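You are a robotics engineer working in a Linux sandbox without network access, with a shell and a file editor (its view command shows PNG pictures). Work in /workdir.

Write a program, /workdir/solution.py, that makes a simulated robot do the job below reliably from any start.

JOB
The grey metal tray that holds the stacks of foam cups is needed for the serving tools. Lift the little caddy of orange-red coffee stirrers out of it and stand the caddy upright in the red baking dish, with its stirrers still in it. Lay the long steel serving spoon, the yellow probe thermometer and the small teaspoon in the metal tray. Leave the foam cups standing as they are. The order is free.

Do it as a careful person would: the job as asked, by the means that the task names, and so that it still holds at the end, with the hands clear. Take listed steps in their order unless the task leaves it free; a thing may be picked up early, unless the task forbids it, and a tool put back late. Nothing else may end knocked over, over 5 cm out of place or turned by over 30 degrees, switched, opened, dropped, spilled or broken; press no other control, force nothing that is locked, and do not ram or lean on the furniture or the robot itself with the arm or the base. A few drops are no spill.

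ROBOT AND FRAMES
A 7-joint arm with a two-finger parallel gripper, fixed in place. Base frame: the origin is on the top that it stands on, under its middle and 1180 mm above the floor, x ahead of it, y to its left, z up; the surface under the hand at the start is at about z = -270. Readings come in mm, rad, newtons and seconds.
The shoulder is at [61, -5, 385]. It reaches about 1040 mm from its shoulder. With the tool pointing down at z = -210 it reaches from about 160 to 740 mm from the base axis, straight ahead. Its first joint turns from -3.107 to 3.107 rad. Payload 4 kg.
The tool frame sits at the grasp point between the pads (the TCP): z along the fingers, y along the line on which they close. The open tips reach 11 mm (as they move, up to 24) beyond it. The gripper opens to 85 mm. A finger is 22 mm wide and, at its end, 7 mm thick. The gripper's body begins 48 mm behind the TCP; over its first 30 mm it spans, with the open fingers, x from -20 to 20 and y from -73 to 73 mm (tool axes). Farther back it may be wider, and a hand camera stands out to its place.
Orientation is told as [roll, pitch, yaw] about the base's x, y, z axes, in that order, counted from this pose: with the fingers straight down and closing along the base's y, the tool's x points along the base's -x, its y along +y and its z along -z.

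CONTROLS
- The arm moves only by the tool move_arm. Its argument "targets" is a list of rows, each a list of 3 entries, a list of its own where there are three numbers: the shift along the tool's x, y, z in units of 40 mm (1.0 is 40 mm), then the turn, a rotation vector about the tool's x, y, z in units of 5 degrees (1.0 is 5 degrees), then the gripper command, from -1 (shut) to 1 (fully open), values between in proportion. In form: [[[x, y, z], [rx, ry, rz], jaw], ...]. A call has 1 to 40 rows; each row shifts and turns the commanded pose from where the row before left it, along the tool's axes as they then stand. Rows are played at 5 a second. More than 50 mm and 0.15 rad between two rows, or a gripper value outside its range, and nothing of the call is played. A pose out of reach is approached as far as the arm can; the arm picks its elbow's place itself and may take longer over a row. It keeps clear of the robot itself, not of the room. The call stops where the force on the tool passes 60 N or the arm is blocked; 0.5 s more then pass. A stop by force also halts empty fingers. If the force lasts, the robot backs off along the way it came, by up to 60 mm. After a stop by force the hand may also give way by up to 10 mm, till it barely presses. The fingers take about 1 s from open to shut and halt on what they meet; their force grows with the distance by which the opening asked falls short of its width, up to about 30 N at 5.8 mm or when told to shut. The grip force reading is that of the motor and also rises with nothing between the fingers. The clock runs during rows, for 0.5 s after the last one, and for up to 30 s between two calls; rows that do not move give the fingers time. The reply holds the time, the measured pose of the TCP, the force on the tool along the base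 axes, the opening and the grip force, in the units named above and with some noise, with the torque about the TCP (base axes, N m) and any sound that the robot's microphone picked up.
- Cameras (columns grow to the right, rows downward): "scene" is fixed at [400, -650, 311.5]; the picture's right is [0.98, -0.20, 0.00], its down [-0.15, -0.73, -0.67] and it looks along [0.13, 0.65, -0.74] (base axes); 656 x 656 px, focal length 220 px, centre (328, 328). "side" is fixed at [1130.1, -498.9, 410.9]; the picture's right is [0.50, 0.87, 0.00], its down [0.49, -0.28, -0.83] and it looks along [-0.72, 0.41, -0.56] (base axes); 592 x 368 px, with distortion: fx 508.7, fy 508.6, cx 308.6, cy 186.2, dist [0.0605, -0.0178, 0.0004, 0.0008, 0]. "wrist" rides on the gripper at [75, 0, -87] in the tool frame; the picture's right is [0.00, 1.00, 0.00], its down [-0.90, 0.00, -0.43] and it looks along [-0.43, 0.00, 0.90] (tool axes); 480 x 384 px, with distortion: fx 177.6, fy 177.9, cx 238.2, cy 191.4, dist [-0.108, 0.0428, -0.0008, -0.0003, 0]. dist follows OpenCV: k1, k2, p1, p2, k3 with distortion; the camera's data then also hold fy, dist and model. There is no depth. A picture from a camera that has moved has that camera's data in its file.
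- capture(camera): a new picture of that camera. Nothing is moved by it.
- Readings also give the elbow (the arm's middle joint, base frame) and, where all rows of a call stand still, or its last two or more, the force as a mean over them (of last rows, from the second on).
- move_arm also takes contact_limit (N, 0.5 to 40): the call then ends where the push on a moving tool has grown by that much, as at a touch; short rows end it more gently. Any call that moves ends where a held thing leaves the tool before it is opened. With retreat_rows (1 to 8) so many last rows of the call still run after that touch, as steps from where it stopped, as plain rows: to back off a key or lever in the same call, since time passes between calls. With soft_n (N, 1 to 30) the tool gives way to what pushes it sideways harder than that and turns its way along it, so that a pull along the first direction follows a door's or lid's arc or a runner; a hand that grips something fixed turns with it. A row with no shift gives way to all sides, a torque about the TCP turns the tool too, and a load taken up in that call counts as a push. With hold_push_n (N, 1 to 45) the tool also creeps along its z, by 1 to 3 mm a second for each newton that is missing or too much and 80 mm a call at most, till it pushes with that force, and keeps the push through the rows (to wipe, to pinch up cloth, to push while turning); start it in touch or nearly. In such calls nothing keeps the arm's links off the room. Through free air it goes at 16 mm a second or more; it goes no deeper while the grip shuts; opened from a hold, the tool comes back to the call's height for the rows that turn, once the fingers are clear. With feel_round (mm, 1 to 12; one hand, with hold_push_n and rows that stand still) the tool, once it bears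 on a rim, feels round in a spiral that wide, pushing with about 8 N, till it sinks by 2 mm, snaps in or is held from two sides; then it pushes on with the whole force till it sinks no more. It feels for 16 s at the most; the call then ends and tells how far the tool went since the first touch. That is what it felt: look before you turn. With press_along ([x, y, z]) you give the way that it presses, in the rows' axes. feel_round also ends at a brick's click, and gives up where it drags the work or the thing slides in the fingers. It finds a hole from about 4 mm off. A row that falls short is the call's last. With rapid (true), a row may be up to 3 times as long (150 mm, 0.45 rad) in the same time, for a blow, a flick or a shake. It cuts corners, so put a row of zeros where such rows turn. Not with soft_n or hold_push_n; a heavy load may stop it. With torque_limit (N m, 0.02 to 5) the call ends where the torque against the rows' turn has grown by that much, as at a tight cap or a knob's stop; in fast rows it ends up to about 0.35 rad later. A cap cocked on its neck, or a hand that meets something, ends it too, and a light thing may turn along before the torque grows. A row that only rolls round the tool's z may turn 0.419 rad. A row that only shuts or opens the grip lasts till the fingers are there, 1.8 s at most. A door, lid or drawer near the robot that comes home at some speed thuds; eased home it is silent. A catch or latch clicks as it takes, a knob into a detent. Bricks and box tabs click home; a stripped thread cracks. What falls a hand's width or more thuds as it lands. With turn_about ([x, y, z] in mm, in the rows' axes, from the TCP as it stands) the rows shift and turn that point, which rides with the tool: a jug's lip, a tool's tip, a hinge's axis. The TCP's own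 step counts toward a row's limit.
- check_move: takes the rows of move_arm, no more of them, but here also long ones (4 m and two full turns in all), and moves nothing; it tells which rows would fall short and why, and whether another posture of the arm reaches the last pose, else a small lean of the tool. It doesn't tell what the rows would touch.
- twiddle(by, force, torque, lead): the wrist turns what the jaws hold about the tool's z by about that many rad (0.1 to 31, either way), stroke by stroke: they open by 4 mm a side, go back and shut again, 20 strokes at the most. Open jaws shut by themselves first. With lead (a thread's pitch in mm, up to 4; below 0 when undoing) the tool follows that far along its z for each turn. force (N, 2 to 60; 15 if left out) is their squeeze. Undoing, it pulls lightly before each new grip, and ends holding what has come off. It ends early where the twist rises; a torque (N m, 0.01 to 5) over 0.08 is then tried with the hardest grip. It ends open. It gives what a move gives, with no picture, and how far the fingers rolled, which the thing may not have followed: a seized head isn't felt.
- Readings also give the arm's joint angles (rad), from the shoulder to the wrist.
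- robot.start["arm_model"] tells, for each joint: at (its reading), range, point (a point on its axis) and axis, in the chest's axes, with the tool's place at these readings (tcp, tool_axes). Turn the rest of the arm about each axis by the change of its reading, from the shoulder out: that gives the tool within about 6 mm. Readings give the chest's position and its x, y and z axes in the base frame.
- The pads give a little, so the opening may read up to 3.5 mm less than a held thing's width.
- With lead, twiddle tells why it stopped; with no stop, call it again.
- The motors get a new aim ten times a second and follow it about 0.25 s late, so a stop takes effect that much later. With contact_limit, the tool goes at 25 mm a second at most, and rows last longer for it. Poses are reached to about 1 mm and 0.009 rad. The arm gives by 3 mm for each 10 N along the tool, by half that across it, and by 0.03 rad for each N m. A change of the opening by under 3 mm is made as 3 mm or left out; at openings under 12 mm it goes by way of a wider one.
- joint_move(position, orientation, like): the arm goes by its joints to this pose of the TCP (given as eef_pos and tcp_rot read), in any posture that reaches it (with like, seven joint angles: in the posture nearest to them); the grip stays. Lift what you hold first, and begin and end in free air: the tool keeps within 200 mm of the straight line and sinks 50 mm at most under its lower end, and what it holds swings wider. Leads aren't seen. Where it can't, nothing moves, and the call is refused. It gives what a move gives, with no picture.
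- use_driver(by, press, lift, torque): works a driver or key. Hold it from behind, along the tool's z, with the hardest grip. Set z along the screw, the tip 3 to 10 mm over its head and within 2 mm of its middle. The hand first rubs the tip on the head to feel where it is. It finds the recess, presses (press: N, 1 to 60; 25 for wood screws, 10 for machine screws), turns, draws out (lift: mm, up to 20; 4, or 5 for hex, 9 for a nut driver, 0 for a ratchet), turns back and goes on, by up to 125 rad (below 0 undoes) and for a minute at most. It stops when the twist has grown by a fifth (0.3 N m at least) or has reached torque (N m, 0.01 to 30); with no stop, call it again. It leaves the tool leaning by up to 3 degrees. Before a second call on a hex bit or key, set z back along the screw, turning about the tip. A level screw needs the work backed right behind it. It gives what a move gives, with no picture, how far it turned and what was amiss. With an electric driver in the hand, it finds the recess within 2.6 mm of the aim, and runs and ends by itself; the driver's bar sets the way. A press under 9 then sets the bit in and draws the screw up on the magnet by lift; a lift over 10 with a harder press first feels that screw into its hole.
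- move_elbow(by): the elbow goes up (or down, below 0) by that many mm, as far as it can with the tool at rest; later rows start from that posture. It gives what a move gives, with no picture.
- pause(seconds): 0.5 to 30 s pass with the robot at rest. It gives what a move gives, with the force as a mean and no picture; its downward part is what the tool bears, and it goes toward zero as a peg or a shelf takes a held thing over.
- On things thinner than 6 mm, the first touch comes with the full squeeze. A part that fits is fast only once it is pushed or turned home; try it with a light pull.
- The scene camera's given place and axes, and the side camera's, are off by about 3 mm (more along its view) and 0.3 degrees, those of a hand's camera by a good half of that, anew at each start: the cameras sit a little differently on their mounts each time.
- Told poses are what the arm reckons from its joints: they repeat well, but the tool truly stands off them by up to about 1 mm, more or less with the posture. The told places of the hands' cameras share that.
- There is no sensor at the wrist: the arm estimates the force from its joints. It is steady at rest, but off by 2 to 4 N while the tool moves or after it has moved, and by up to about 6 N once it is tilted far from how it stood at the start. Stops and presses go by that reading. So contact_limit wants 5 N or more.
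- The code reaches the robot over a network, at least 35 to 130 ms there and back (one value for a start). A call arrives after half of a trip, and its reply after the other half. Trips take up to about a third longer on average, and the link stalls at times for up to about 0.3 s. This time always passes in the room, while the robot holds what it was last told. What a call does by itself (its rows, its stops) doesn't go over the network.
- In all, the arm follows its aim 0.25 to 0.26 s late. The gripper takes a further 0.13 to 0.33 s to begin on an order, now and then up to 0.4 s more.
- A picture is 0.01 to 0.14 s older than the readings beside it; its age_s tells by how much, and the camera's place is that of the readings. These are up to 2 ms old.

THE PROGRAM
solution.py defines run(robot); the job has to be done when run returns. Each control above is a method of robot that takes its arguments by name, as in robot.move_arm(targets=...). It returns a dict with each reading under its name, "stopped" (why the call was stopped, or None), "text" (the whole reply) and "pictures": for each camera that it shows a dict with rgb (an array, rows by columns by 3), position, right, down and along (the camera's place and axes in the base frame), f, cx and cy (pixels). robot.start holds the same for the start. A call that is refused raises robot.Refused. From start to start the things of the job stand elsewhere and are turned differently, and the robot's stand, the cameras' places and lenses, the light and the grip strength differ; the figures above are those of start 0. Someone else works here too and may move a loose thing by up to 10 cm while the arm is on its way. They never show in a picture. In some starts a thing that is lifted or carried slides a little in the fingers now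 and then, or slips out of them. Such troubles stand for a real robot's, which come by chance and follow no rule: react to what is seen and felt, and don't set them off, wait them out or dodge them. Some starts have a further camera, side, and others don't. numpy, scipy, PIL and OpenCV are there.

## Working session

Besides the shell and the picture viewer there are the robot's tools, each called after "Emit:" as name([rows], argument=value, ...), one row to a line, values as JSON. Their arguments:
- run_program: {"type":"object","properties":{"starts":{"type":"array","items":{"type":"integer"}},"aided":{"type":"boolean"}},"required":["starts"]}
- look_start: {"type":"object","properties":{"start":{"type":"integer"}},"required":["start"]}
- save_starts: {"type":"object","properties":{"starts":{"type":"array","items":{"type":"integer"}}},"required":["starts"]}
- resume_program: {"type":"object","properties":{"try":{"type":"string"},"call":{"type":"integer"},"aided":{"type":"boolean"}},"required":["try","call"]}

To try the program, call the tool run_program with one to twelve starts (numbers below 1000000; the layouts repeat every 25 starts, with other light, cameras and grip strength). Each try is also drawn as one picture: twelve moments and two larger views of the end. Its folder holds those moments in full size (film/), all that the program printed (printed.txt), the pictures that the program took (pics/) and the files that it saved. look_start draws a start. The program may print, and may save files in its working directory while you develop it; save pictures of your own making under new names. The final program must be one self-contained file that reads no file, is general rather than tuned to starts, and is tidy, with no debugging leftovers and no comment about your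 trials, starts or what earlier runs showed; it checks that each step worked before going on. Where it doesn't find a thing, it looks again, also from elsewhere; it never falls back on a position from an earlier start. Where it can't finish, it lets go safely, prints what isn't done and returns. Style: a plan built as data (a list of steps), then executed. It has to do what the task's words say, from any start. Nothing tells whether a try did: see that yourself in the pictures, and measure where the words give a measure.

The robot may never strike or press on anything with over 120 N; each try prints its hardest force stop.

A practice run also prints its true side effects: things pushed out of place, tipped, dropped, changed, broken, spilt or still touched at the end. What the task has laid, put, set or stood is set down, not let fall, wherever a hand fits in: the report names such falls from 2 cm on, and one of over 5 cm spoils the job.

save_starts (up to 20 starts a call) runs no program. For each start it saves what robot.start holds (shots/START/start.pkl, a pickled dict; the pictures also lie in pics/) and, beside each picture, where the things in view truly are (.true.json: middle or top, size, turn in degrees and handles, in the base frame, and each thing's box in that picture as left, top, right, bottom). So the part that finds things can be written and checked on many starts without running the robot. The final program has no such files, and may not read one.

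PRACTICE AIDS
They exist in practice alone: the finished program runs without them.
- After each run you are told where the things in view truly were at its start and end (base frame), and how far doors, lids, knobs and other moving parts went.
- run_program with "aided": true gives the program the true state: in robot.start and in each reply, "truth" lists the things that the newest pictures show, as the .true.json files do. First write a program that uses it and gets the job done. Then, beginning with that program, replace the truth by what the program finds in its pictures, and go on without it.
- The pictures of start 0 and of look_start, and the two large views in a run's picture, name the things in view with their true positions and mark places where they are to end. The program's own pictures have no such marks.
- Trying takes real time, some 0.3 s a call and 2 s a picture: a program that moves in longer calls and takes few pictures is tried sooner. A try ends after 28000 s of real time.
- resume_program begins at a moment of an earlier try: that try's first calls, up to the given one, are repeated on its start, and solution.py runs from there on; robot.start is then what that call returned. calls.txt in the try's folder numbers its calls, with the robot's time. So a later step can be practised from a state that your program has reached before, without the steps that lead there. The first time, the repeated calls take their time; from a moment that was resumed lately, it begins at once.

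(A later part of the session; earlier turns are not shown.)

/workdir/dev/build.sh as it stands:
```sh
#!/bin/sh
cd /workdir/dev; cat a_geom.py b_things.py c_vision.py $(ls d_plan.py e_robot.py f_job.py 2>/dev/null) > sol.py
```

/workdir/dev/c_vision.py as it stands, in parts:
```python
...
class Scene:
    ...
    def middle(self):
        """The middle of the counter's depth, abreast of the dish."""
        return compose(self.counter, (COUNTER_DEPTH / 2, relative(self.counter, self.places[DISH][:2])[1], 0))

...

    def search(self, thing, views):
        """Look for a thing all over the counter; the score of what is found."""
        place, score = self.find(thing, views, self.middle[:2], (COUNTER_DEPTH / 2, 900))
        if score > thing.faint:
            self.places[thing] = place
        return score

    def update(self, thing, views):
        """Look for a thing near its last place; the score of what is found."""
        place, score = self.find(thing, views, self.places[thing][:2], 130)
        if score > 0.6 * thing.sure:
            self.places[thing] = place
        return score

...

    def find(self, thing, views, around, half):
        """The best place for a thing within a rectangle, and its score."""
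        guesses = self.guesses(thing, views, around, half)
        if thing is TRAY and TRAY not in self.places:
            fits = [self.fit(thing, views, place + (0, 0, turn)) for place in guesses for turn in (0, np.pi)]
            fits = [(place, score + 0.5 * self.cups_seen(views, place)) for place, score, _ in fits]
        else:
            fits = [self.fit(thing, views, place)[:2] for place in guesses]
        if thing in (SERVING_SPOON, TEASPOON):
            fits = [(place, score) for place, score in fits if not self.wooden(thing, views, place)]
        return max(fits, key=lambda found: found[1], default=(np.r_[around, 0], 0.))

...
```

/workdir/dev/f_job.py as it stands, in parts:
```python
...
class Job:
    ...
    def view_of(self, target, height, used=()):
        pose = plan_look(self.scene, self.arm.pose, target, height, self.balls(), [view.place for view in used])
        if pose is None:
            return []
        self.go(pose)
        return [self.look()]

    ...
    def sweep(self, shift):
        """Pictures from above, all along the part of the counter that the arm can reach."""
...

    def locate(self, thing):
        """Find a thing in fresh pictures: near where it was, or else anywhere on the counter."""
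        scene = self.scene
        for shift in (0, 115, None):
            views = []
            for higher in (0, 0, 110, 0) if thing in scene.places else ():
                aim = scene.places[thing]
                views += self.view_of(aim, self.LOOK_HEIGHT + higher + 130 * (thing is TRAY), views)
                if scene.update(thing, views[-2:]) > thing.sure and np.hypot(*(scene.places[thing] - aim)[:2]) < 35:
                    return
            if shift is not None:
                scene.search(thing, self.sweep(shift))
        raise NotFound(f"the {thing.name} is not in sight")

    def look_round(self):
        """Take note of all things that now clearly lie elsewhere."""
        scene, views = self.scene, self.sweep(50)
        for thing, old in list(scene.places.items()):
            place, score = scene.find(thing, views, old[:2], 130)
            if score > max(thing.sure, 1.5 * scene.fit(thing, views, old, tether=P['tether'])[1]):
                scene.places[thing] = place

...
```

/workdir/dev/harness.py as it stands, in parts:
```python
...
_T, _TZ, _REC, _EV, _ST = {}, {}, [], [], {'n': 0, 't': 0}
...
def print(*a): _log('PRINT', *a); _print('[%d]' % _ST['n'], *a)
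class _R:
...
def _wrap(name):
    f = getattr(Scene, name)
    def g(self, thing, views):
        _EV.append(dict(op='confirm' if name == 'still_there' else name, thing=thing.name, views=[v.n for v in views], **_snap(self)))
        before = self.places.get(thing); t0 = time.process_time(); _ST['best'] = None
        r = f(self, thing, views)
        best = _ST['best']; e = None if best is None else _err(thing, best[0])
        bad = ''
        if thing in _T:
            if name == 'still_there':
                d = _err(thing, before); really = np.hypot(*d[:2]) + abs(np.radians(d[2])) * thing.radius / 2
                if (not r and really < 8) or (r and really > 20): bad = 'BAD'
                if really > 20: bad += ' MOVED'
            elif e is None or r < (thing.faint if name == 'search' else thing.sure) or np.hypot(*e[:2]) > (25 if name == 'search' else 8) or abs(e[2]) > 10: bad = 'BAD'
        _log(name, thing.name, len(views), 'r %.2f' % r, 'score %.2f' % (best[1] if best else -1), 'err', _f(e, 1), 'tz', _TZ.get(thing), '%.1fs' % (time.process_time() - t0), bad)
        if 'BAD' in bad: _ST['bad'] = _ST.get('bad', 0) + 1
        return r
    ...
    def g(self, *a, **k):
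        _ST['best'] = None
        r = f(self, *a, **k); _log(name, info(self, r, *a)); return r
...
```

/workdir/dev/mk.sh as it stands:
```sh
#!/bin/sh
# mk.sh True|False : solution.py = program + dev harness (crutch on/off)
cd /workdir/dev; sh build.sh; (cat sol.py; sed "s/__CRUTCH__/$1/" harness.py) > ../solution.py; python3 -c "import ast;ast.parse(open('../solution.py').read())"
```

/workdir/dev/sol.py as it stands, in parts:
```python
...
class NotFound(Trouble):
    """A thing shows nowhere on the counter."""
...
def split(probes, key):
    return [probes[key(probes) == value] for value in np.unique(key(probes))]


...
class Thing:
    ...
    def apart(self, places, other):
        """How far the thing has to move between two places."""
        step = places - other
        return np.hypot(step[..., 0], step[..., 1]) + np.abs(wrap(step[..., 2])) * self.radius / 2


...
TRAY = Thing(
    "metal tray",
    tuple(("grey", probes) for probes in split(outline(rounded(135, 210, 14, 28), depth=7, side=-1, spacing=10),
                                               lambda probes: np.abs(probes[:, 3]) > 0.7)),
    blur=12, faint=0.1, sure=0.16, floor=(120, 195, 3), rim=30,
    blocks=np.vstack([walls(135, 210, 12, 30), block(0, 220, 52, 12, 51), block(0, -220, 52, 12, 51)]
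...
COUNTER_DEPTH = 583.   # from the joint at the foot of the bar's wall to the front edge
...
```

```bash
cd /workdir/dev; cat > st.py <<'E'
import glob,re,collections,numpy as np,sys
D=collections.defaultdict(list)
for f in sum([glob.glob(f'/workdir/runs/{p}/log.txt') for p in sys.argv[1].split(',')],[]):
    for l in open(f):
        m=re.match(r'\[\d+ \d+s\] (search|update|still_there) ([a-z ]+) (\d+) r (\S+) score (\S+) err \((\S+) (\S+) (\S+)\)',l)
        if m and 'MOVED' not in l:
            e=np.array(m.group(6,7,8),float)
            if np.hypot(*e[:2])<25: D[m.group(1,2)].append((float(m.group(5)),*np.abs(e)))
for k,v in sorted(D.items()):
    v=np.array(v);print('%-30s n%3d low %s med %.2f err max %s'%(' '.join(k),len(v),np.sort(v[:,0])[:4],np.median(v[:,0]),v[:,1:].max(0)))
E
python3 st.py '011*,010_start5*'
```

```text
search metal tray              n 14 low [0.2  0.22 0.26 0.26] med 0.27 err max [3.7 3.3 0.7]
search probe thermometer       n 14 low [0.28 0.28 0.28 0.29] med 0.30 err max [3.7 6.5 5.2]
search serving spoon           n 13 low [0.24 0.24 0.33 0.33] med 0.43 err max [6.9 2.8 1.2]
search stirrer caddy           n 14 low [0.11 0.18 0.18 0.18] med 0.21 err max [5.1 5.3 3.9]
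search teaspoon                n 14 low [0.23 0.33 0.33 0.35] med 0.40 err max [5.3 5.6 2. ]
still_there baking dish        n 26 low [0.4  0.45 0.46 0.47] med 0.52 err max [17.3  5.5  1.5]
still_there metal tray         n 68 low [0.14 0.15 0.16 0.18] med 0.32 err max [ 8.6 23.9  4.1]
still_there probe thermometer  n 19 low [0.5  0.55 0.56 0.57] med 0.61 err max [1.4 2.3 1. ]
still_there serving spoon      n 18 low [0.13 0.15 0.16 0.17] med 0.42 err max [3.9 2.1 2.7]
still_there stirrer caddy      n 14 low [0.31 0.32 0.32 0.35] med 0.39 err max [2.2 4.3 0.7]
still_there teaspoon           n 21 low [0.13 0.14 0.15 0.15] med 0.16 err max [3.4 2.9 2. ]
update metal tray              n  1 low [0.42] med 0.42 err max [1.3 0.3 0.1]
update probe thermometer       n 39 low [0.53 0.56 0.57 0.59] med 0.64 err max [3.7 3.4 1.1]
update serving spoon           n 36 low [0.42 0.44 0.44 0.46] med 0.54 err max [6.  3.2 1.8]
update stirrer caddy           n 28 low [0.37 0.39 0.39 0.4 ] med 0.47 err max [3.4 2.3 0.8]
update teaspoon                n 37 low [0.43 0.47 0.48 0.5 ] med 0.57 err max [4.3 3.3 2.6]
```

```bash
cd /workdir/dev; python3 - <<'E'
s=open('f_job.py').read()
old=s[s.index("    def locate(self"):s.index("    def look_round(self")]
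new='''    def locate(self, thing):
        """Find a thing in fresh pictures: near where it was, or else anywhere on the counter."""
        scene, used, empty = self.scene, [], []
        for shift in (0, 115, None):
            views, best = [], 0.
            for higher in (0, 0, 110, 0) if thing in scene.places else ():
                aim = scene.places[thing]
                views += self.view_of(aim, self.LOOK_HEIGHT + higher + 130 * (thing is TRAY), used + views)
                score = scene.update(thing, views[-2:])
                if score > thing.sure and np.hypot(*(scene.places[thing] - aim)[:2]) < 35:
                    return
                best = max(best, score)
            used += views
            if views and best < 0.7 * thing.sure:
                empty.append(scene.places[thing])
            if shift is not None:
                scene.search(thing, self.sweep(shift), empty)
        raise NotFound(f"the {thing.name} is not in sight")

'''
open('f_job.py','w').write(s.replace(old,new))
s=open('c_vision.py').read()
s=s.replace('''    def search(self, thing, views):
        """Look for a thing all over the counter; the score of what is found."""
        place, score = self.find(thing, views, self.middle[:2], (COUNTER_DEPTH / 2, 900))
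''','''    def search(self, thing, views, empty=()):
        """Look for a thing all over the counter, but not at the empty places; the score of what is found."""
        place, score = self.find(thing, views, self.middle[:2], (COUNTER_DEPTH / 2, 900), empty)
''')
s=s.replace("    def find(self, thing, views, around, half):","    def find(self, thing, views, around, half, empty=()):")
s=s.replace('''        return max(fits, key=lambda found: found[1], default=(np.r_[around, 0], 0.))''','''        fits = [(place, score) for place, score in fits if all(thing.apart(place, other) > 25 for other in empty)]
        return max(fits, key=lambda found: found[1], default=(np.r_[around, 0], 0.))''')
open('c_vision.py','w').write(s)
s=open('harness.py').read()
s=s.replace("def g(self, thing, views):","def g(self, thing, views, *more):").replace("r = f(self, thing, views)\n","r = f(self, thing, views, *more)\n")
s=s.replace("best = _ST['best']; e =","best = _ST['best'] if name == 'still_there' or thing not in self.places else (self.places[thing], r); e =")
open('harness.py','w').write(s)
E
sh mk.sh False
```

```text
(no output)
```

Emit:
run_program(starts=[76,86,104,116,117,118,119,120,121,122,123,124], aided=true)

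```text
start 76: the program ran to its end; ended at 321 s after 171 calls; force stops 0; side effects: none; picture: runs/012_start76/film.png
truly, at the start (base frame, mm): stirrer caddy middle [803.0, 4.0, 27.0], turned 91.0 degrees; dish top [492.0, 179.0, 5.0], turned -86.0 degrees; serving spoon middle [291.0, -78.0, 11.0], turned -116.0 degrees; galvanised cup tray top [843.0, -64.0, 3.0], turned 91.0 degrees; probe thermometer middle [827.0, 293.0, 10.0], turned 114.0 degrees; teaspoon middle [684.0, 269.0, 7.0], turned -80.0 degrees; baking dish middle [492.0, 179.0, 29.0], turned -86.0 degrees; coffee stirrer middle [812.0, -20.0, 42.0], turned 91.0 degrees; coffee stirrer middle [812.0, -8.0, 42.0], turned 91.0 degrees; coffee stirrer middle [812.0, 4.0, 42.0], turned 91.0 degrees; coffee stirrer middle [811.0, 16.0, 42.0], turned 91.0 degrees; coffee stirrer middle [811.0, 28.0, 42.0], turned 91.0 degrees; dotted succulent pot middle [801.0, -330.0, 370.0], turned 103.0 degrees; galvanised cup tray middle [843.0, -64.0, 25.0], turned 91.0 degrees; foam cup middle [978.0, -60.0, 246.0], turned 91.0 degrees; foam cup middle [978.0, -60.0, 230.0], turned 91.0 degrees
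truly, at the end (base frame, mm): stirrer caddy middle [495.0, 179.0, 28.0], turned 95.0 degrees; dish top [492.0, 179.0, 5.0], turned -86.0 degrees; serving spoon middle [795.0, -91.0, 15.0], turned -17.0 degrees; galvanised cup tray top [843.0, -64.0, 3.0], turned 91.0 degrees; probe thermometer middle [795.0, -4.0, 14.0], turned 1.0 degrees; teaspoon middle [734.0, -116.0, 11.0], turned -17.0 degrees; coffee stirrer middle [502.0, 191.0, 43.0], turned 95.0 degrees; coffee stirrer middle [503.0, 179.0, 43.0], turned 95.0 degrees; coffee stirrer middle [501.0, 203.0, 43.0], turned 95.0 degrees; coffee stirrer middle [504.0, 167.0, 43.0], turned 95.0 degrees; coffee stirrer middle [505.0, 155.0, 43.0], turned 95.0 degrees; baking dish middle [492.0, 179.0, 29.0], turned -86.0 degrees
truly, parts that move: probe thermometer on button slides from 0 (shut) to 4 (open) mm: -0 at the start, -0 to -0 on the way, -0 at the end; tea towel drawer slides from 0 (shut) to 400 (open) mm: 0 at the start, 0 to 0 on the way, 0 at the end; spoon drawer slides from 0 (shut) to 400 (open) mm: 0 at the start, 0 to 0 on the way, 0 at the end
[131] teaspoon: stopped in row 6: the held thing left the tool; the commanded pose is now the measured one
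[171] The job is done.
bad 0 calls 171 sim 321 cpu 66

start 86: the program ran to its end; ended at 323 s after 183 calls; force stops 0; side effects: none; picture: runs/012_start86/film.png
truly, at the start (base frame, mm): stirrer caddy middle [390.0, -281.0, -243.0], turned 0.0 degrees; dish top [386.0, 98.0, -265.0], turned -133.0 degrees; serving spoon middle [602.0, 384.0, -259.0], turned -95.0 degrees; galvanised cup tray top [322.0, -320.0, -267.0], turned 0.0 degrees; probe thermometer middle [526.0, -257.0, -260.0], turned -75.0 degrees; teaspoon middle [694.0, -147.0, -263.0], turned 115.0 degrees; foam cup middle [323.0, -455.0, -24.0], turned 0.0 degrees; foam cup middle [408.0, -455.0, -106.0], turned 0.0 degrees; foam cup middle [323.0, -455.0, -40.0], turned 0.0 degrees; foam cup middle [323.0, -455.0, -57.0], turned 0.0 degrees; foam cup middle [408.0, -455.0, -122.0], turned 0.0 degrees; foam cup middle [323.0, -455.0, -73.0], turned 0.0 degrees; foam cup middle [408.0, -455.0, -139.0], turned 0.0 degrees; foam cup middle [323.0, -455.0, -90.0], turned 0.0 degrees; foam cup middle [408.0, -455.0, -155.0], turned 0.0 degrees; foam cup middle [323.0, -455.0, -106.0], turned 0.0 degrees
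truly, at the end (base frame, mm): stirrer caddy middle [389.0, 98.0, -242.0], turned 47.0 degrees; dish top [386.0, 98.0, -265.0], turned -133.0 degrees; serving spoon middle [321.0, -276.0, -255.0], turned 112.0 degrees; galvanised cup tray top [322.0, -320.0, -267.0], turned 0.0 degrees; probe thermometer middle [249.0, -276.0, -256.0], turned -79.0 degrees; teaspoon middle [400.0, -307.0, -259.0], turned 96.0 degrees; coffee stirrer middle [387.0, 84.0, -227.0], turned 47.0 degrees; coffee stirrer middle [396.0, 93.0, -227.0], turned 47.0 degrees; coffee stirrer middle [379.0, 75.0, -227.0], turned 47.0 degrees; coffee stirrer middle [404.0, 102.0, -227.0], turned 47.0 degrees; coffee stirrer middle [412.0, 110.0, -227.0], turned 47.0 degrees; baking dish middle [386.0, 98.0, -241.0], turned -133.0 degrees
truly, parts that move: probe thermometer on button slides from 0 (shut) to 4 (open) mm: -0 at the start, -0 to -0 on the way, -0 at the end; spoon drawer slides from 0 (shut) to 400 (open) mm: 0 at the start, 0 to 0 on the way, 0 at the end
[84] serving spoon: the serving spoon is no longer where it was
[183] The job is done.
bad 0 calls 183 sim 322 cpu 75

start 104: the program ran to its end; ended at 252 s after 143 calls; force stops 0; side effects: none; picture: runs/012_start104/film.png
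truly, at the start (base frame, mm): stirrer caddy middle [831.0, 40.0, 27.0], turned 90.0 degrees; dish top [497.0, -43.0, 5.0], turned -104.0 degrees; serving spoon middle [174.0, 242.0, 11.0], turned 63.0 degrees; galvanised cup tray top [870.0, -28.0, 3.0], turned 90.0 degrees; probe thermometer middle [824.0, 326.0, 10.0], turned 7.0 degrees; teaspoon middle [706.0, 182.0, 7.0], turned 155.0 degrees; baking dish middle [497.0, -43.0, 29.0], turned -104.0 degrees; coffee stirrer middle [840.0, 64.0, 42.0], turned 90.0 degrees; coffee stirrer middle [840.0, 52.0, 42.0], turned 90.0 degrees; coffee stirrer middle [840.0, 40.0, 42.0], turned 90.0 degrees; coffee stirrer middle [840.0, 28.0, 42.0], turned 90.0 degrees; coffee stirrer middle [840.0, 16.0, 42.0], turned 90.0 degrees; galvanised cup tray middle [870.0, -28.0, 25.0], turned 90.0 degrees
truly, at the end (base frame, mm): stirrer caddy middle [498.0, -41.0, 28.0], turned 77.0 degrees; dish top [497.0, -43.0, 5.0], turned -104.0 degrees; serving spoon middle [806.0, -21.0, 15.0], turned 141.0 degrees; galvanised cup tray top [870.0, -28.0, 3.0], turned 90.0 degrees; probe thermometer middle [824.0, 326.0, 10.0], turned 7.0 degrees; teaspoon middle [769.0, -93.0, 11.0], turned -179.0 degrees; coffee stirrer middle [509.0, -32.0, 43.0], turned 77.0 degrees; coffee stirrer middle [507.0, -43.0, 43.0], turned 77.0 degrees; coffee stirrer middle [512.0, -20.0, 43.0], turned 77.0 degrees; coffee stirrer middle [504.0, -55.0, 43.0], turned 77.0 degrees; coffee stirrer middle [501.0, -67.0, 43.0], turned 77.0 degrees; baking dish middle [497.0, -43.0, 29.0], turned -104.0 degrees
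truly, parts that move: tea towel drawer slides from 0 (shut) to 400 (open) mm: 0 at the start, 0 to 0 on the way, 0 at the end; serving spoon drawer slides from 0 (shut) to 400 (open) mm: 0 at the start, 0 to 0 on the way, 0 at the end; probe thermometer on button slides from 0 (shut) to 4 (open) mm: -0 at the start, -0 to -0 on the way, -0 at the end; spoon drawer slides from 0 (shut) to 400 (open) mm: 0 at the start, 0 to 0 on the way, 0 at the end
[96] probe thermometer: the probe thermometer is not in sight
[111] probe thermometer: the probe thermometer is not in sight
[143] Not done: lay the thermometer in the tray (the probe thermometer is not in the metal tray)
bad 5 calls 143 sim 252 cpu 60

start 116: the program ran to its end; ended at 295 s after 167 calls; force stops 0; side effects: none; picture: runs/012_start116/film.png
truly, at the start (base frame, mm): stirrer caddy middle [546.0, 6.0, -243.0], turned 45.0 degrees; dish top [368.0, 269.0, -265.0], turned 45.0 degrees; serving spoon middle [261.0, 433.0, -259.0], turned 71.0 degrees; galvanised cup tray top [525.0, -69.0, -267.0], turned 45.0 degrees; probe thermometer middle [741.0, 146.0, -260.0], turned -102.0 degrees; teaspoon middle [544.0, 175.0, -263.0], turned -41.0 degrees; foam cup middle [568.0, -231.0, 42.0], turned 45.0 degrees; foam cup middle [568.0, -231.0, 25.0], turned 45.0 degrees; foam cup middle [568.0, -231.0, 9.0], turned 45.0 degrees; foam cup middle [621.0, -164.0, -24.0], turned 45.0 degrees; foam cup middle [568.0, -231.0, -8.0], turned 45.0 degrees; foam cup middle [621.0, -164.0, -40.0], turned 45.0 degrees; foam cup middle [568.0, -231.0, -24.0], turned 45.0 degrees; foam cup middle [621.0, -164.0, -57.0], turned 45.0 degrees; foam cup middle [568.0, -231.0, -41.0], turned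 45.0 degrees; foam cup middle [621.0, -164.0, -73.0], turned 45.0 degrees
truly, at the end (base frame, mm): stirrer caddy middle [367.0, 270.0, -242.0], turned 60.0 degrees; dish top [368.0, 269.0, -265.0], turned 45.0 degrees; serving spoon middle [441.0, -79.0, -255.0], turned -33.0 degrees; galvanised cup tray top [525.0, -69.0, -267.0], turned 45.0 degrees; probe thermometer middle [539.0, 4.0, -256.0], turned 135.0 degrees; teaspoon middle [441.0, -11.0, -259.0], turned -46.0 degrees; coffee stirrer middle [368.0, 255.0, -227.0], turned 60.0 degrees; coffee stirrer middle [362.0, 245.0, -227.0], turned 60.0 degrees; coffee stirrer middle [374.0, 266.0, -227.0], turned 60.0 degrees; coffee stirrer middle [380.0, 276.0, -227.0], turned 60.0 degrees; coffee stirrer middle [386.0, 287.0, -227.0], turned 60.0 degrees; baking dish middle [368.0, 269.0, -241.0], turned 45.0 degrees
truly, parts that move: probe thermometer on button slides from 0 (shut) to 4 (open) mm: -0 at the start, -0 to -0 on the way, -0 at the end; tea towel drawer slides from 0 (shut) to 400 (open) mm: 0 at the start, 0 to 0 on the way, 0 at the end; spoon drawer slides from 0 (shut) to 400 (open) mm: 0 at the start, 0 to 0 on the way, 0 at the end
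[132] teaspoon: the teaspoon is no longer where it was
[167] The job is done.
bad 0 calls 167 sim 295 cpu 73

start 117: the program ran to its end; ended at 262 s after 154 calls; force stops 0; side effects: none; picture: runs/012_start117/film.png
truly, at the start (base frame, mm): stirrer caddy middle [390.0, -281.0, -243.0], turned 0.0 degrees; dish top [538.0, 216.0, -265.0], turned -12.0 degrees; serving spoon middle [321.0, 324.0, -259.0], turned 92.0 degrees; galvanised cup tray top [322.0, -320.0, -267.0], turned 0.0 degrees; probe thermometer middle [701.0, -110.0, -260.0], turned 90.0 degrees; teaspoon middle [508.0, -352.0, -263.0], turned -101.0 degrees; baking dish middle [538.0, 216.0, -241.0], turned -12.0 degrees; probe thermometer on button middle [700.0, -20.0, -242.0], slid to -0.0 (shut 0.0, open 4.0)
truly, at the end (base frame, mm): stirrer caddy middle [534.0, 215.0, -242.0], turned -12.0 degrees; dish top [538.0, 216.0, -265.0], turned -12.0 degrees; serving spoon middle [252.0, -263.0, -255.0], turned -80.0 degrees; galvanised cup tray top [322.0, -320.0, -267.0], turned 0.0 degrees; probe thermometer middle [382.0, -272.0, -256.0], turned 90.0 degrees; teaspoon middle [301.0, -212.0, -259.0], turned -91.0 degrees; coffee stirrer middle [509.0, 212.0, -227.0], turned -12.0 degrees; coffee stirrer middle [521.0, 209.0, -227.0], turned -12.0 degrees; coffee stirrer middle [532.0, 207.0, -227.0], turned -12.0 degrees; coffee stirrer middle [544.0, 204.0, -227.0], turned -12.0 degrees; coffee stirrer middle [556.0, 202.0, -227.0], turned -12.0 degrees; baking dish middle [538.0, 216.0, -241.0], turned -12.0 degrees
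truly, parts that move: probe thermometer on button slides from 0 (shut) to 4 (open) mm: -0 at the start, -0 to -0 on the way, -0 at the end; tea towel drawer slides from 0 (shut) to 400 (open) mm: 0 at the start, 0 to 0 on the way, 0 at the end; serving spoon drawer slides from 0 (shut) to 400 (open) mm: 0 at the start, 0 to 0 on the way, 0 at the end; spoon drawer slides from 0 (shut) to 400 (open) mm: 0 at the start, 0 to 0 on the way, 0 at the end
[154] The job is done.
bad 0 calls 154 sim 262 cpu 68

start 118: the program ran to its end; ended at 329 s after 190 calls; force stops 0; side effects: none; picture: runs/012_start118/film.png
truly, at the start (base frame, mm): stirrer caddy middle [390.0, -281.0, -243.0], turned 0.0 degrees; dish top [602.0, 50.0, -265.0], turned -175.0 degrees; serving spoon middle [414.0, 347.0, -259.0], turned -92.0 degrees; galvanised cup tray top [322.0, -320.0, -267.0], turned 0.0 degrees; probe thermometer middle [637.0, -320.0, -260.0], turned -49.0 degrees; teaspoon middle [613.0, -148.0, -263.0], turned -179.0 degrees; baking dish middle [602.0, 50.0, -241.0], turned -175.0 degrees; coffee stirrer middle [414.0, -290.0, -228.0], turned 0.0 degrees; coffee stirrer middle [402.0, -290.0, -228.0], turned 0.0 degrees; foam cup middle [408.0, -455.0, -106.0], turned 0.0 degrees; coffee stirrer middle [390.0, -290.0, -228.0], turned 0.0 degrees; coffee stirrer middle [378.0, -290.0, -228.0], turned 0.0 degrees; foam cup middle [408.0, -455.0, -122.0], turned 0.0 degrees; foam cup middle [323.0, -455.0, -24.0], turned 0.0 degrees; coffee stirrer middle [366.0, -290.0, -228.0], turned 0.0 degrees; foam cup middle [323.0, -455.0, -40.0], turned 0.0 degrees
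truly, at the end (base frame, mm): stirrer caddy middle [606.0, 46.0, -242.0], turned 21.0 degrees; dish top [602.0, 50.0, -265.0], turned -175.0 degrees; serving spoon middle [330.0, -270.0, -255.0], turned 106.0 degrees; galvanised cup tray top [322.0, -320.0, -267.0], turned 0.0 degrees; probe thermometer middle [256.0, -281.0, -256.0], turned -78.0 degrees; teaspoon middle [400.0, -280.0, -259.0], turned 90.0 degrees; coffee stirrer middle [598.0, 34.0, -227.0], turned 21.0 degrees; coffee stirrer middle [586.0, 30.0, -227.0], turned 21.0 degrees; coffee stirrer middle [609.0, 38.0, -227.0], turned 21.0 degrees; coffee stirrer middle [620.0, 42.0, -227.0], turned 21.0 degrees; coffee stirrer middle [631.0, 47.0, -227.0], turned 21.0 degrees; baking dish middle [602.0, 50.0, -241.0], turned -175.0 degrees
truly, parts that move: probe thermometer on button slides from 0 (shut) to 4 (open) mm: -0 at the start, -0 to -0 on the way, -0 at the end
[76] serving spoon: the serving spoon is no longer where it was
[125] probe thermometer: stopped in row 5: the held thing left the tool; the commanded pose is now the measured one
[190] The job is done.
bad 0 calls 190 sim 329 cpu 75

start 119: the program ran to its end; ended at 322 s after 184 calls; force stops 0; side effects: none; picture: runs/012_start119/film.png
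truly, at the start (base frame, mm): stirrer caddy middle [243.0, -297.0, -243.0], turned 174.0 degrees; dish top [384.0, 110.0, -265.0], turned -175.0 degrees; serving spoon middle [358.0, 393.0, -259.0], turned 67.0 degrees; galvanised cup tray top [315.0, -266.0, -267.0], turned 174.0 degrees; probe thermometer middle [583.0, -225.0, -260.0], turned 81.0 degrees; teaspoon middle [650.0, -255.0, -263.0], turned -91.0 degrees; foam cup middle [414.0, -131.0, 42.0], turned 174.0 degrees; foam cup middle [414.0, -131.0, 25.0], turned 174.0 degrees; foam cup middle [414.0, -131.0, 9.0], turned 174.0 degrees; foam cup middle [414.0, -131.0, -8.0], turned 174.0 degrees; foam cup middle [414.0, -131.0, -24.0], turned 174.0 degrees; foam cup middle [414.0, -131.0, -41.0], turned 174.0 degrees; foam cup middle [329.0, -132.0, -24.0], turned 174.0 degrees; foam cup middle [414.0, -131.0, -57.0], turned 174.0 degrees; foam cup middle [329.0, -132.0, -40.0], turned 174.0 degrees; foam cup middle [414.0, -131.0, -73.0], turned 174.0 degrees
truly, at the end (base frame, mm): stirrer caddy middle [384.0, 108.0, -242.0], turned -129.0 degrees; dish top [384.0, 110.0, -265.0], turned -175.0 degrees; serving spoon middle [304.0, -313.0, -255.0], turned -79.0 degrees; galvanised cup tray top [315.0, -266.0, -267.0], turned 174.0 degrees; probe thermometer middle [375.0, -334.0, -256.0], turned 95.0 degrees; teaspoon middle [247.0, -338.0, -259.0], turned -94.0 degrees; foam cup middle [414.0, -131.0, 42.0], turned 174.0 degrees; foam cup middle [414.0, -131.0, 25.0], turned 174.0 degrees; foam cup middle [414.0, -131.0, 9.0], turned 174.0 degrees; foam cup middle [414.0, -131.0, -8.0], turned 174.0 degrees; foam cup middle [329.0, -132.0, -24.0], turned 174.0 degrees; foam cup middle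 [414.0, -131.0, -24.0], turned 174.0 degrees; foam cup middle [329.0, -132.0, -40.0], turned 174.0 degrees; foam cup middle [414.0, -131.0, -41.0], turned 174.0 degrees; foam cup middle [329.0, -132.0, -57.0], turned 174.0 degrees; foam cup middle [414.0, -131.0, -57.0], turned 174.0 degrees
truly, parts that move: probe thermometer on button slides from 0 (shut) to 4 (open) mm: -0 at the start, -0 to -0 on the way, -0 at the end; serving spoon drawer slides from 0 (shut) to 400 (open) mm: 0 at the start, 0 to 0 on the way, 0 at the end; tea towel drawer slides from 0 (shut) to 400 (open) mm: 0 at the start, 0 to 0 on the way, 0 at the end; spoon drawer slides from 0 (shut) to 400 (open) mm: 0 at the start, 0 to 0 on the way, 0 at the end
[124] probe thermometer: the probe thermometer is no longer where it was
[184] The job is done.
bad 0 calls 184 sim 322 cpu 82

start 120: the program ran to its end; ended at 437 s after 249 calls; force stops 0; side effects: none; picture: runs/012_start120/film.png
truly, at the start (base frame, mm): stirrer caddy middle [619.0, -65.0, -243.0], turned 58.0 degrees; dish top [388.0, 312.0, -265.0], turned -143.0 degrees; serving spoon middle [296.0, 554.0, -259.0], turned 5.0 degrees; galvanised cup tray top [617.0, -143.0, -267.0], turned 58.0 degrees; probe thermometer middle [750.0, 187.0, -260.0], turned 161.0 degrees; teaspoon middle [604.0, 291.0, -263.0], turned 46.0 degrees; dotted succulent pot middle [262.0, -234.0, 100.0], turned 58.0 degrees; foam cup middle [696.0, -290.0, 42.0], turned 59.0 degrees; foam cup middle [732.0, -213.0, -24.0], turned 59.0 degrees; foam cup middle [696.0, -290.0, 25.0], turned 59.0 degrees; foam cup middle [732.0, -213.0, -40.0], turned 59.0 degrees; foam cup middle [696.0, -290.0, 9.0], turned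 59.0 degrees; foam cup middle [696.0, -290.0, -8.0], turned 59.0 degrees; foam cup middle [732.0, -213.0, -57.0], turned 59.0 degrees; foam cup middle [696.0, -290.0, -24.0], turned 59.0 degrees; foam cup middle [732.0, -213.0, -73.0], turned 59.0 degrees
truly, at the end (base frame, mm): stirrer caddy middle [383.0, 312.0, -242.0], turned 68.0 degrees; dish top [388.0, 312.0, -265.0], turned -143.0 degrees; serving spoon middle [537.0, -174.0, -255.0], turned -21.0 degrees; galvanised cup tray top [617.0, -143.0, -267.0], turned 58.0 degrees; probe thermometer middle [608.0, -65.0, -256.0], turned 149.0 degrees; teaspoon middle [519.0, -105.0, -259.0], turned -31.0 degrees; coffee stirrer middle [386.0, 298.0, -227.0], turned 68.0 degrees; coffee stirrer middle [391.0, 309.0, -227.0], turned 68.0 degrees; coffee stirrer middle [382.0, 287.0, -227.0], turned 68.0 degrees; coffee stirrer middle [395.0, 320.0, -227.0], turned 68.0 degrees; coffee stirrer middle [400.0, 331.0, -227.0], turned 68.0 degrees; baking dish middle [388.0, 312.0, -241.0], turned -143.0 degrees
truly, parts that move: probe thermometer on button slides from 0 (shut) to 4 (open) mm: -0 at the start, -0 to -0 on the way, -0 at the end; spoon drawer slides from 0 (shut) to 400 (open) mm: 0 at the start, 0 to 0 on the way, 0 at the end; tea towel drawer slides from 0 (shut) to 400 (open) mm: 0 at the start, 0 to 0 on the way, 0 at the end
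[77] serving spoon: the held thing left the tool; the commanded pose is now the measured one
[99] serving spoon: the fingers do not hold the serving spoon
[124] serving spoon: the held thing left the tool; the commanded pose is now the measured one
[249] The job is done.
bad 0 calls 249 sim 437 cpu 103

start 121: the program ran to its end; ended at 331 s after 181 calls; force stops 0; side effects: none; picture: runs/012_start121/film.png
truly, at the start (base frame, mm): stirrer caddy middle [560.0, 616.0, 27.0], turned 135.0 degrees; dish top [123.0, 451.0, 5.0], turned 22.0 degrees; serving spoon middle [309.0, 121.0, 11.0], turned 61.0 degrees; galvanised cup tray top [635.0, 595.0, 3.0], turned 135.0 degrees; probe thermometer middle [237.0, 652.0, 10.0], turned -39.0 degrees; teaspoon middle [458.0, 704.0, 7.0], turned -164.0 degrees; probe thermometer on button middle [307.0, 596.0, 28.0], slid to -0.0 (shut 0.0, open 4.0); baking dish middle [123.0, 451.0, 29.0], turned 22.0 degrees; coffee stirrer middle [549.0, 639.0, 42.0], turned 135.0 degrees; coffee stirrer middle [557.0, 631.0, 42.0], turned 135.0 degrees; coffee stirrer middle [566.0, 622.0, 42.0], turned 135.0 degrees; coffee stirrer middle [574.0, 614.0, 42.0], turned 135.0 degrees; coffee stirrer middle [583.0, 605.0, 42.0], turned 135.0 degrees
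truly, at the end (base frame, mm): stirrer caddy middle [120.0, 449.0, 28.0], turned 173.0 degrees; dish top [123.0, 451.0, 5.0], turned 22.0 degrees; serving spoon middle [309.0, 121.0, 11.0], turned 61.0 degrees; galvanised cup tray top [635.0, 595.0, 3.0], turned 135.0 degrees; probe thermometer middle [227.0, 563.0, 10.0], turned -27.0 degrees; teaspoon middle [570.0, 642.0, 11.0], turned -134.0 degrees; coffee stirrer middle [145.0, 455.0, 43.0], turned 173.0 degrees; coffee stirrer middle [133.0, 456.0, 43.0], turned 173.0 degrees; coffee stirrer middle [121.0, 458.0, 43.0], turned 173.0 degrees; coffee stirrer middle [110.0, 460.0, 43.0], turned 173.0 degrees; coffee stirrer middle [98.0, 461.0, 43.0], turned 173.0 degrees; baking dish middle [123.0, 451.0, 29.0], turned 22.0 degrees; probe thermometer on button middle [307.0, 523.0, 28.0], slid to -0.0 (shut 0.0, open 4.0)
truly, parts that move: probe thermometer on button slides from 0 (shut) to 4 (open) mm: -0 at the start, -0 to -0 on the way, -0 at the end; tea towel drawer slides from 0 (shut) to 400 (open) mm: 0 at the start, 0 to 0 on the way, 0 at the end; spoon drawer slides from 0 (shut) to 400 (open) mm: 0 at the start, 0 to 0 on the way, 0 at the end
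[49] serving spoon: there is no clear way for the hand
[49] serving spoon: there is no clear way for the hand
[59] serving spoon: there is no clear way for the hand
[59] serving spoon: there is no clear way for the hand
[59] serving spoon: there is no clear way for the hand
[68] probe thermometer: the probe thermometer is no longer where it was
[82] probe thermometer: the fingers did not come down beside the probe thermometer
[92] probe thermometer: the fingers did not come down beside the probe thermometer
[118] probe thermometer: the fingers did not come down beside the probe thermometer
[128] probe thermometer: the fingers did not come down beside the probe thermometer
[138] probe thermometer: the fingers did not come down beside the probe thermometer
[175] Not done: lay the serving spoon in the tray (the serving spoon is not in the metal tray)
Not done: lay the thermometer in the tray (the probe thermometer is not in the metal tray)
bad 2 calls 175 sim 330 cpu 92

start 122: the program ran to its end; ended at 311 s after 175 calls; force stops 0; side effects: none; picture: runs/012_start122/film.png
truly, at the start (base frame, mm): stirrer caddy middle [400.0, -333.0, -243.0], turned 14.0 degrees; dish top [292.0, 70.0, -265.0], turned -68.0 degrees; serving spoon middle [598.0, 290.0, -259.0], turned -172.0 degrees; galvanised cup tray top [344.0, -387.0, -267.0], turned 14.0 degrees; probe thermometer middle [601.0, -327.0, -260.0], turned -107.0 degrees; teaspoon middle [664.0, -54.0, -263.0], turned 101.0 degrees; foam cup middle [299.0, -548.0, 42.0], turned 15.0 degrees; foam cup middle [299.0, -548.0, 25.0], turned 15.0 degrees; foam cup middle [299.0, -548.0, 9.0], turned 15.0 degrees; foam cup middle [299.0, -548.0, -8.0], turned 15.0 degrees; foam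 cup middle [299.0, -548.0, -24.0], turned 15.0 degrees; foam cup middle [299.0, -548.0, -41.0], turned 15.0 degrees; foam cup middle [379.0, -517.0, -24.0], turned 15.0 degrees; foam cup middle [299.0, -548.0, -57.0], turned 15.0 degrees; foam cup middle [379.0, -517.0, -40.0], turned 15.0 degrees; foam cup middle [299.0, -548.0, -73.0], turned 15.0 degrees
truly, at the end (base frame, mm): stirrer caddy middle [298.0, 72.0, -242.0], turned 112.0 degrees; dish top [292.0, 70.0, -265.0], turned -68.0 degrees; serving spoon middle [340.0, -343.0, -255.0], turned 124.0 degrees; galvanised cup tray top [344.0, -387.0, -267.0], turned 14.0 degrees; probe thermometer middle [268.0, -347.0, -256.0], turned -64.0 degrees; teaspoon middle [409.0, -322.0, -259.0], turned 107.0 degrees; coffee stirrer middle [297.0, 98.0, -227.0], turned 112.0 degrees; coffee stirrer middle [301.0, 86.0, -227.0], turned 112.0 degrees; coffee stirrer middle [306.0, 75.0, -227.0], turned 112.0 degrees; coffee stirrer middle [310.0, 64.0, -227.0], turned 112.0 degrees; coffee stirrer middle [315.0, 53.0, -227.0], turned 112.0 degrees; baking dish middle [292.0, 70.0, -241.0], turned -68.0 degrees
truly, parts that move: probe thermometer on button slides from 0 (shut) to 4 (open) mm: -0 at the start, -0 to -0 on the way, -0 at the end; tea towel drawer slides from 0 (shut) to 400 (open) mm: 0 at the start, 0 to 0 on the way, 0 at the end; serving spoon drawer slides from 0 (shut) to 400 (open) mm: 0 at the start, 0 to 0 on the way, 0 at the end; spoon drawer slides from 0 (shut) to 400 (open) mm: 0 at the start, 0 to 0 on the way, 0 at the end
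[175] The job is done.
bad 0 calls 175 sim 311 cpu 67

start 123: the program ran to its end; ended at 301 s after 169 calls; force stops 0; side effects: none; picture: runs/012_start123/film.png
truly, at the start (base frame, mm): stirrer caddy middle [390.0, -281.0, -243.0], turned 0.0 degrees; dish top [450.0, 30.0, -265.0], turned 0.0 degrees; serving spoon middle [584.0, 260.0, -259.0], turned 54.0 degrees; galvanised cup tray top [322.0, -320.0, -267.0], turned 0.0 degrees; probe thermometer middle [636.0, -5.0, -260.0], turned -91.0 degrees; teaspoon middle [670.0, -233.0, -263.0], turned 91.0 degrees; foam cup middle [323.0, -455.0, -24.0], turned 0.0 degrees; foam cup middle [323.0, -455.0, -40.0], turned 0.0 degrees; foam cup middle [323.0, -455.0, -57.0], turned 0.0 degrees; foam cup middle [408.0, -455.0, -106.0], turned 0.0 degrees; foam cup middle [323.0, -455.0, -73.0], turned 0.0 degrees; foam cup middle [238.0, -465.0, 42.0], turned 0.0 degrees; foam cup middle [238.0, -465.0, 25.0], turned 0.0 degrees; foam cup middle [408.0, -455.0, -122.0], turned 0.0 degrees; foam cup middle [323.0, -455.0, -90.0], turned 0.0 degrees; foam cup middle [238.0, -465.0, 9.0], turned 0.0 degrees
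truly, at the end (base frame, mm): stirrer caddy middle [451.0, 32.0, -242.0], turned 15.0 degrees; dish top [450.0, 30.0, -265.0], turned 0.0 degrees; serving spoon middle [255.0, -265.0, -255.0], turned -79.0 degrees; galvanised cup tray top [322.0, -320.0, -267.0], turned 0.0 degrees; probe thermometer middle [371.0, -260.0, -256.0], turned -91.0 degrees; teaspoon middle [298.0, -216.0, -259.0], turned 90.0 degrees; coffee stirrer middle [442.0, 20.0, -227.0], turned 15.0 degrees; coffee stirrer middle [430.0, 17.0, -227.0], turned 15.0 degrees; coffee stirrer middle [453.0, 23.0, -227.0], turned 15.0 degrees; coffee stirrer middle [465.0, 27.0, -227.0], turned 15.0 degrees; coffee stirrer middle [476.0, 30.0, -227.0], turned 15.0 degrees; baking dish middle [450.0, 30.0, -241.0], turned 0.0 degrees
truly, parts that move: probe thermometer on button slides from 0 (shut) to 4 (open) mm: -0 at the start, -0 to -0 on the way, -0 at the end; tea towel drawer slides from 0 (shut) to 400 (open) mm: 0 at the start, 0 to 0 on the way, 0 at the end; serving spoon drawer slides from 0 (shut) to 400 (open) mm: 0 at the start, 0 to 0 on the way, 0 at the end; spoon drawer slides from 0 (shut) to 400 (open) mm: 0 at the start, 0 to 0 on the way, 0 at the end
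[169] The job is done.
bad 1 calls 169 sim 301 cpu 68

start 124: the program ran to its end; ended at 321 s after 183 calls; force stops 0; side effects: none; picture: runs/012_start124/film.png
truly, at the start (base frame, mm): stirrer caddy middle [253.0, -413.0, -243.0], turned -179.0 degrees; dish top [294.0, 4.0, -265.0], turned 165.0 degrees; serving spoon middle [629.0, 341.0, -259.0], turned -73.0 degrees; galvanised cup tray top [321.0, -374.0, -267.0], turned -179.0 degrees; probe thermometer middle [606.0, -339.0, -260.0], turned 127.0 degrees; teaspoon middle [587.0, -100.0, -263.0], turned 170.0 degrees; foam cup middle [403.0, -228.0, 42.0], turned -179.0 degrees; foam cup middle [403.0, -228.0, 25.0], turned -179.0 degrees; foam cup middle [403.0, -228.0, 9.0], turned -179.0 degrees; foam cup middle [403.0, -228.0, -8.0], turned -179.0 degrees; foam cup middle [403.0, -228.0, -24.0], turned -179.0 degrees; foam cup middle [403.0, -228.0, -41.0], turned -179.0 degrees; foam cup middle [403.0, -228.0, -57.0], turned -179.0 degrees; foam cup middle [403.0, -228.0, -73.0], turned -179.0 degrees; foam cup middle [403.0, -228.0, -90.0], turned -179.0 degrees; foam cup middle [403.0, -228.0, -106.0], turned -179.0 degrees
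truly, at the end (base frame, mm): stirrer caddy middle [296.0, 4.0, -242.0], turned -165.0 degrees; dish top [294.0, 4.0, -265.0], turned 165.0 degrees; serving spoon middle [319.0, -423.0, -255.0], turned -71.0 degrees; galvanised cup tray top [321.0, -374.0, -267.0], turned -179.0 degrees; probe thermometer middle [394.0, -431.0, -256.0], turned 103.0 degrees; teaspoon middle [259.0, -483.0, -259.0], turned 90.0 degrees; foam cup middle [403.0, -228.0, 42.0], turned -179.0 degrees; foam cup middle [403.0, -228.0, 25.0], turned -179.0 degrees; foam cup middle [403.0, -228.0, 9.0], turned -179.0 degrees; foam cup middle [403.0, -228.0, -8.0], turned -179.0 degrees; foam cup middle [319.0, -239.0, -24.0], turned -179.0 degrees; foam cup middle [403.0, -228.0, -24.0], turned -179.0 degrees; coffee stirrer middle [317.0, 18.0, -227.0], turned -165.0 degrees; coffee stirrer middle [306.0, 15.0, -227.0], turned -165.0 degrees; coffee stirrer middle [294.0, 12.0, -227.0], turned -165.0 degrees; foam cup middle [319.0, -239.0, -40.0], turned -179.0 degrees
truly, parts that move: probe thermometer on button slides from 0 (shut) to 4 (open) mm: -0 at the start, -0 to -0 on the way, -0 at the end; tea towel drawer slides from 0 (shut) to 400 (open) mm: 0 at the start, 0 to 0 on the way, 0 at the end; serving spoon drawer slides from 0 (shut) to 400 (open) mm: 0 at the start, 0 to 0 on the way, 0 at the end; spoon drawer slides from 0 (shut) to 400 (open) mm: 0 at the start, 0 to 0 on the way, 0 at the end
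[113] probe thermometer: the probe thermometer is no longer where it was
[183] The job is done.
bad 0 calls 183 sim 320 cpu 81
```

```bash
cd /workdir/runs; echo == 104; grep -E 'BAD|find_j|settle' 012_start104/log.txt | cut -c1-150; echo == 123; grep BAD 012_start123/log.txt | cut -c1-150; echo == 121; grep -E 'BAD|find_j|settle|touched' 012_start121/log.txt | cut -c1-150;  grep -E '^\[(4[7-9]|7[8-9]|8[0-2]) ' 012_start121/log.txt | cut -c1-150; echo == 120; grep -E '^\[(7[5-9]|8[0-1]|9[3-9]|10[0-1]|12[2-5]) ' 012_start120/log.txt | cut -c1-150
```

```text
== 104
[11 18s] settle_level True level 0.9 score 0.48 err (-1.5 0.2 -0.1)
[14 22s] settle_level True level 0.9 score 0.49 err (-1.4 1.2 -0.3)
[20 31s] settle_level True level 5.7 score 0.50 err (-1.9 2.9 1.4)
[20 31s] find_joints offset -204 yaw 90.0
[20 31s] search probe thermometer 6 r 0.07 score 0.07 err (-1.4 -13.5 8.0) tz (10.0, 0) 2.9s BAD
[89 169s] search probe thermometer 3 r 0.06 score 0.06 err (0.9 -13.6 9.4) tz (10.0, 0) 2.3s BAD
[96 180s] search probe thermometer 3 r 0.05 score 0.05 err (30.0 -58.6 24.4) tz (10.0, 0) 2.3s BAD
[104 190s] search probe thermometer 3 r 0.06 score 0.06 err (0.9 -13.6 9.4) tz (10.0, 0) 2.4s BAD
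[111 200s] search probe thermometer 3 r 0.06 score 0.06 err (-2.9 -24.5 -4.4) tz (10.0, 0) 2.6s BAD
== 123
[125 228s] still_there metal tray 2 r 0.00 score 0.18 err (6.5 51.3 1.1) tz (-245.0, 0) 0.5s BAD
== 121
[9 11s] settle_level True level -7.3 score 0.55 err (-2.7 -1.5 0.5)
[12 17s] settle_level False level 58.1 score 0.25 err (7.7 13.7 0.4)
[15 24s] settle_level True level -7.9 score 0.52 err (-3.0 -0.1 0.4)
[24 41s] settle_level True level -6.1 score 0.50 err (-3.0 -0.1 0.4)
[24 41s] find_joints offset -200 yaw 135.0
[24 41s] search serving spoon 8 r 0.16 score 0.16 err (-873.5 368.3 -8.3) tz (11.0, 0) 4.7s BAD
[70 154s] update probe thermometer 1 r 0.39 score 0.39 err (-0.7 -5.9 1.3) tz (10.0, 0) 0.9s BAD
[150 294s] touched 5.6 level -0.5
[47 106s] update stirrer caddy 1 r 0.41 score 0.41 err (2.1 -0.5 -0.3) tz (28.0, 0) 0.5s 
[49 106s] still_there baking dish 2 r 1.00 score 0.61 err (-2.2 -0.6 0.8) tz (5.0, 0) 0.5s 
[49 106s] PRINT serving spoon: there is no clear way for the hand
[49 106s] PRINT serving spoon: there is no clear way for the hand
[49 106s] REFUSED (127 366 264) (1.4 0.3 -0.0 2.0 0.0 0.8 -0.0) it found no way there; nothing moved
[78 170s] hop 0.44 (280 537 94)(2.70 0.90 0.19) w 61.6 F (-2 -0 -0) q (0.6 1.5 -0.8 0.8 0.0 1.4 1.9)  
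[79 171s] hop 0.04 (280 537 73)(2.69 0.90 0.20) w 61.9 F (-1 -3 4) q (0.6 1.5 -0.8 0.7 0.0 1.4 1.9)  
[80 171s] still_there probe thermometer 1 r 1.00 score 0.51 err (-2.5 -3.6 1.3) tz (10.0, 0) 0.0s 
[81 173s] move 20 6 (280 537 72)(2.69 0.90 0.21) w 61.9 F (-2 -1 1) q (0.6 1.6 -0.8 0.7 0.0 1.5 1.9) stopped in row 3: the force on the tool changed b
[82 174s] move 38 6 (280 537 72)(2.69 0.90 0.21) w 61.9 F (-2 -0 1) q (0.6 1.5 -0.8 0.7 0.0 1.4 1.9) stopped in row 3: the force on the tool changed b
[82 174s] PRINT probe thermometer: the fingers did not come down beside the probe thermometer
== 120
[75 140s] move 3  (312 558 -244)(0.09 -0.01 0.00) w 9.2 F (-0 1 -1) q (1.1 1.7 0.0 0.7 -0.0 0.7 -1.0)  
[76 141s] move 6  (312 557 -204)(0.09 -0.00 -0.00) w 8.7 F (-1 0 -1) q (1.1 1.6 0.0 0.8 -0.0 0.7 -1.1)  
[76 141s] pick_up serving spoon (15 0 26)(0.00 -0.00 0.00)
[77 145s] hop 0.00 (312 557 -204)(0.09 -0.00 -0.00) w 0.0 F (-1 0 -1) q (1.1 1.6 0.0 0.8 -0.0 0.7 -1.1) the held thing left the tool; the commanded po
[77 145s] PRINT serving spoon: the held thing left the tool; the commanded pose is now the measured one
[78 146s] move 3  (312 557 -205)(0.09 -0.00 -0.00) w 24.8 F (-1 0 -0) q (1.1 1.6 0.0 0.8 -0.0 0.7 -1.1)  
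[79 148s] move 4  (312 557 -193)(0.09 -0.00 -0.00) w 24.8 F (-1 -0 1) q (1.1 1.6 0.0 0.9 -0.0 0.7 -1.1)  
[80 149s] move 4  (311 556 -159)(0.09 -0.00 -0.00) w 24.8 F (-1 0 1) q (1.1 1.5 0.0 1.0 -0.0 0.7 -1.0)  
[81 151s] hop 0.32 (246 542 -77)(0.27 -0.00 -0.00) w 24.8 F (-1 1 -0) q (1.2 1.3 0.0 1.3 -0.0 0.6 -1.0)  
[93 173s] hop 0.24 (373 350 -144)(-0.02 -0.00 0.00) w 8.7 F (-1 0 -1) q (0.8 1.4 -0.0 1.6 0.0 0.2 -0.9)  
[94 174s] hop 0.23 (408 243 -145)(-0.08 -0.00 0.00) w 2.3 F (-0 1 -1) q (0.6 1.3 -0.0 1.7 0.1 0.0 -0.7)  
[95 176s] hop 0.26 (444 139 -146)(-0.15 -0.00 -0.00) w 2.3 F (-1 1 -2) q (0.3 1.3 -0.0 1.8 0.1 -0.0 -0.6)  
[96 178s] hop 0.27 (480 33 -145)(-0.21 0.00 -0.00) w 2.3 F (-0 1 -0) q (0.1 1.3 -0.0 1.8 0.2 0.0 -0.5)  
[97 180s] hop 0.36 (515 -72 -145)(-0.28 -0.00 -0.00) w 2.3 F (-0 0 -1) q (-0.2 1.4 -0.0 1.6 0.0 0.2 -0.2)  
[98 181s] hop 0.23 (551 -178 -145)(-0.34 -0.00 0.00) w 2.3 F (-0 -0 -1) q (-0.4 1.4 -0.0 1.4 0.0 0.4 0.0)  
[99 182s] hop 0.11 (551 -178 -193)(-0.34 -0.00 0.00) w 2.3 F (-0 0 -1) q (-0.4 1.5 -0.0 1.3 0.0 0.3 0.0)  
[99 182s] PRINT serving spoon: the fingers do not hold the serving spoon
[100 186s] hop 0.11 (552 -178 -145)(-0.34 -0.00 0.00) w 2.3 F (-1 0 -1) q (-0.4 1.4 -0.0 1.4 0.0 0.4 0.0)  
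[101 187s] hop 0.23 (516 -72 -144)(-0.27 -0.00 0.00) w 2.3 F (0 -0 -1) q (-0.2 1.4 0.0 1.6 -0.0 0.2 -0.1)  
[122 221s] move 3  (305 556 -245)(-0.20 -0.00 -0.01) w 9.2 F (-0 -0 -1) q (1.2 1.7 0.0 0.7 -0.0 0.7 -1.3)  
[123 223s] move 7  (304 556 -204)(-0.20 -0.00 0.00) w 9.2 F (-1 -0 -2) q (1.2 1.6 0.0 0.9 -0.0 0.6 -1.3)  
[123 223s] pick_up serving spoon (15 0 26)(0.00 -0.00 0.00)
[124 228s] hop 0.14 (304 555 -145)(-0.20 -0.00 0.00) w 0.0 F (-1 0 -1) q (1.2 1.5 0.0 1.0 -0.0 0.6 -1.3) the held thing left the tool; the commanded p
[124 228s] PRINT serving spoon: the held thing left the tool; the commanded pose is now the measured one
[125 229s] move 3  (304 556 -145)(-0.20 -0.00 0.00) w 24.8 F (-1 0 -1) q (1.2 1.5 0.0 1.0 -0.0 0.6 -1.3)  
```

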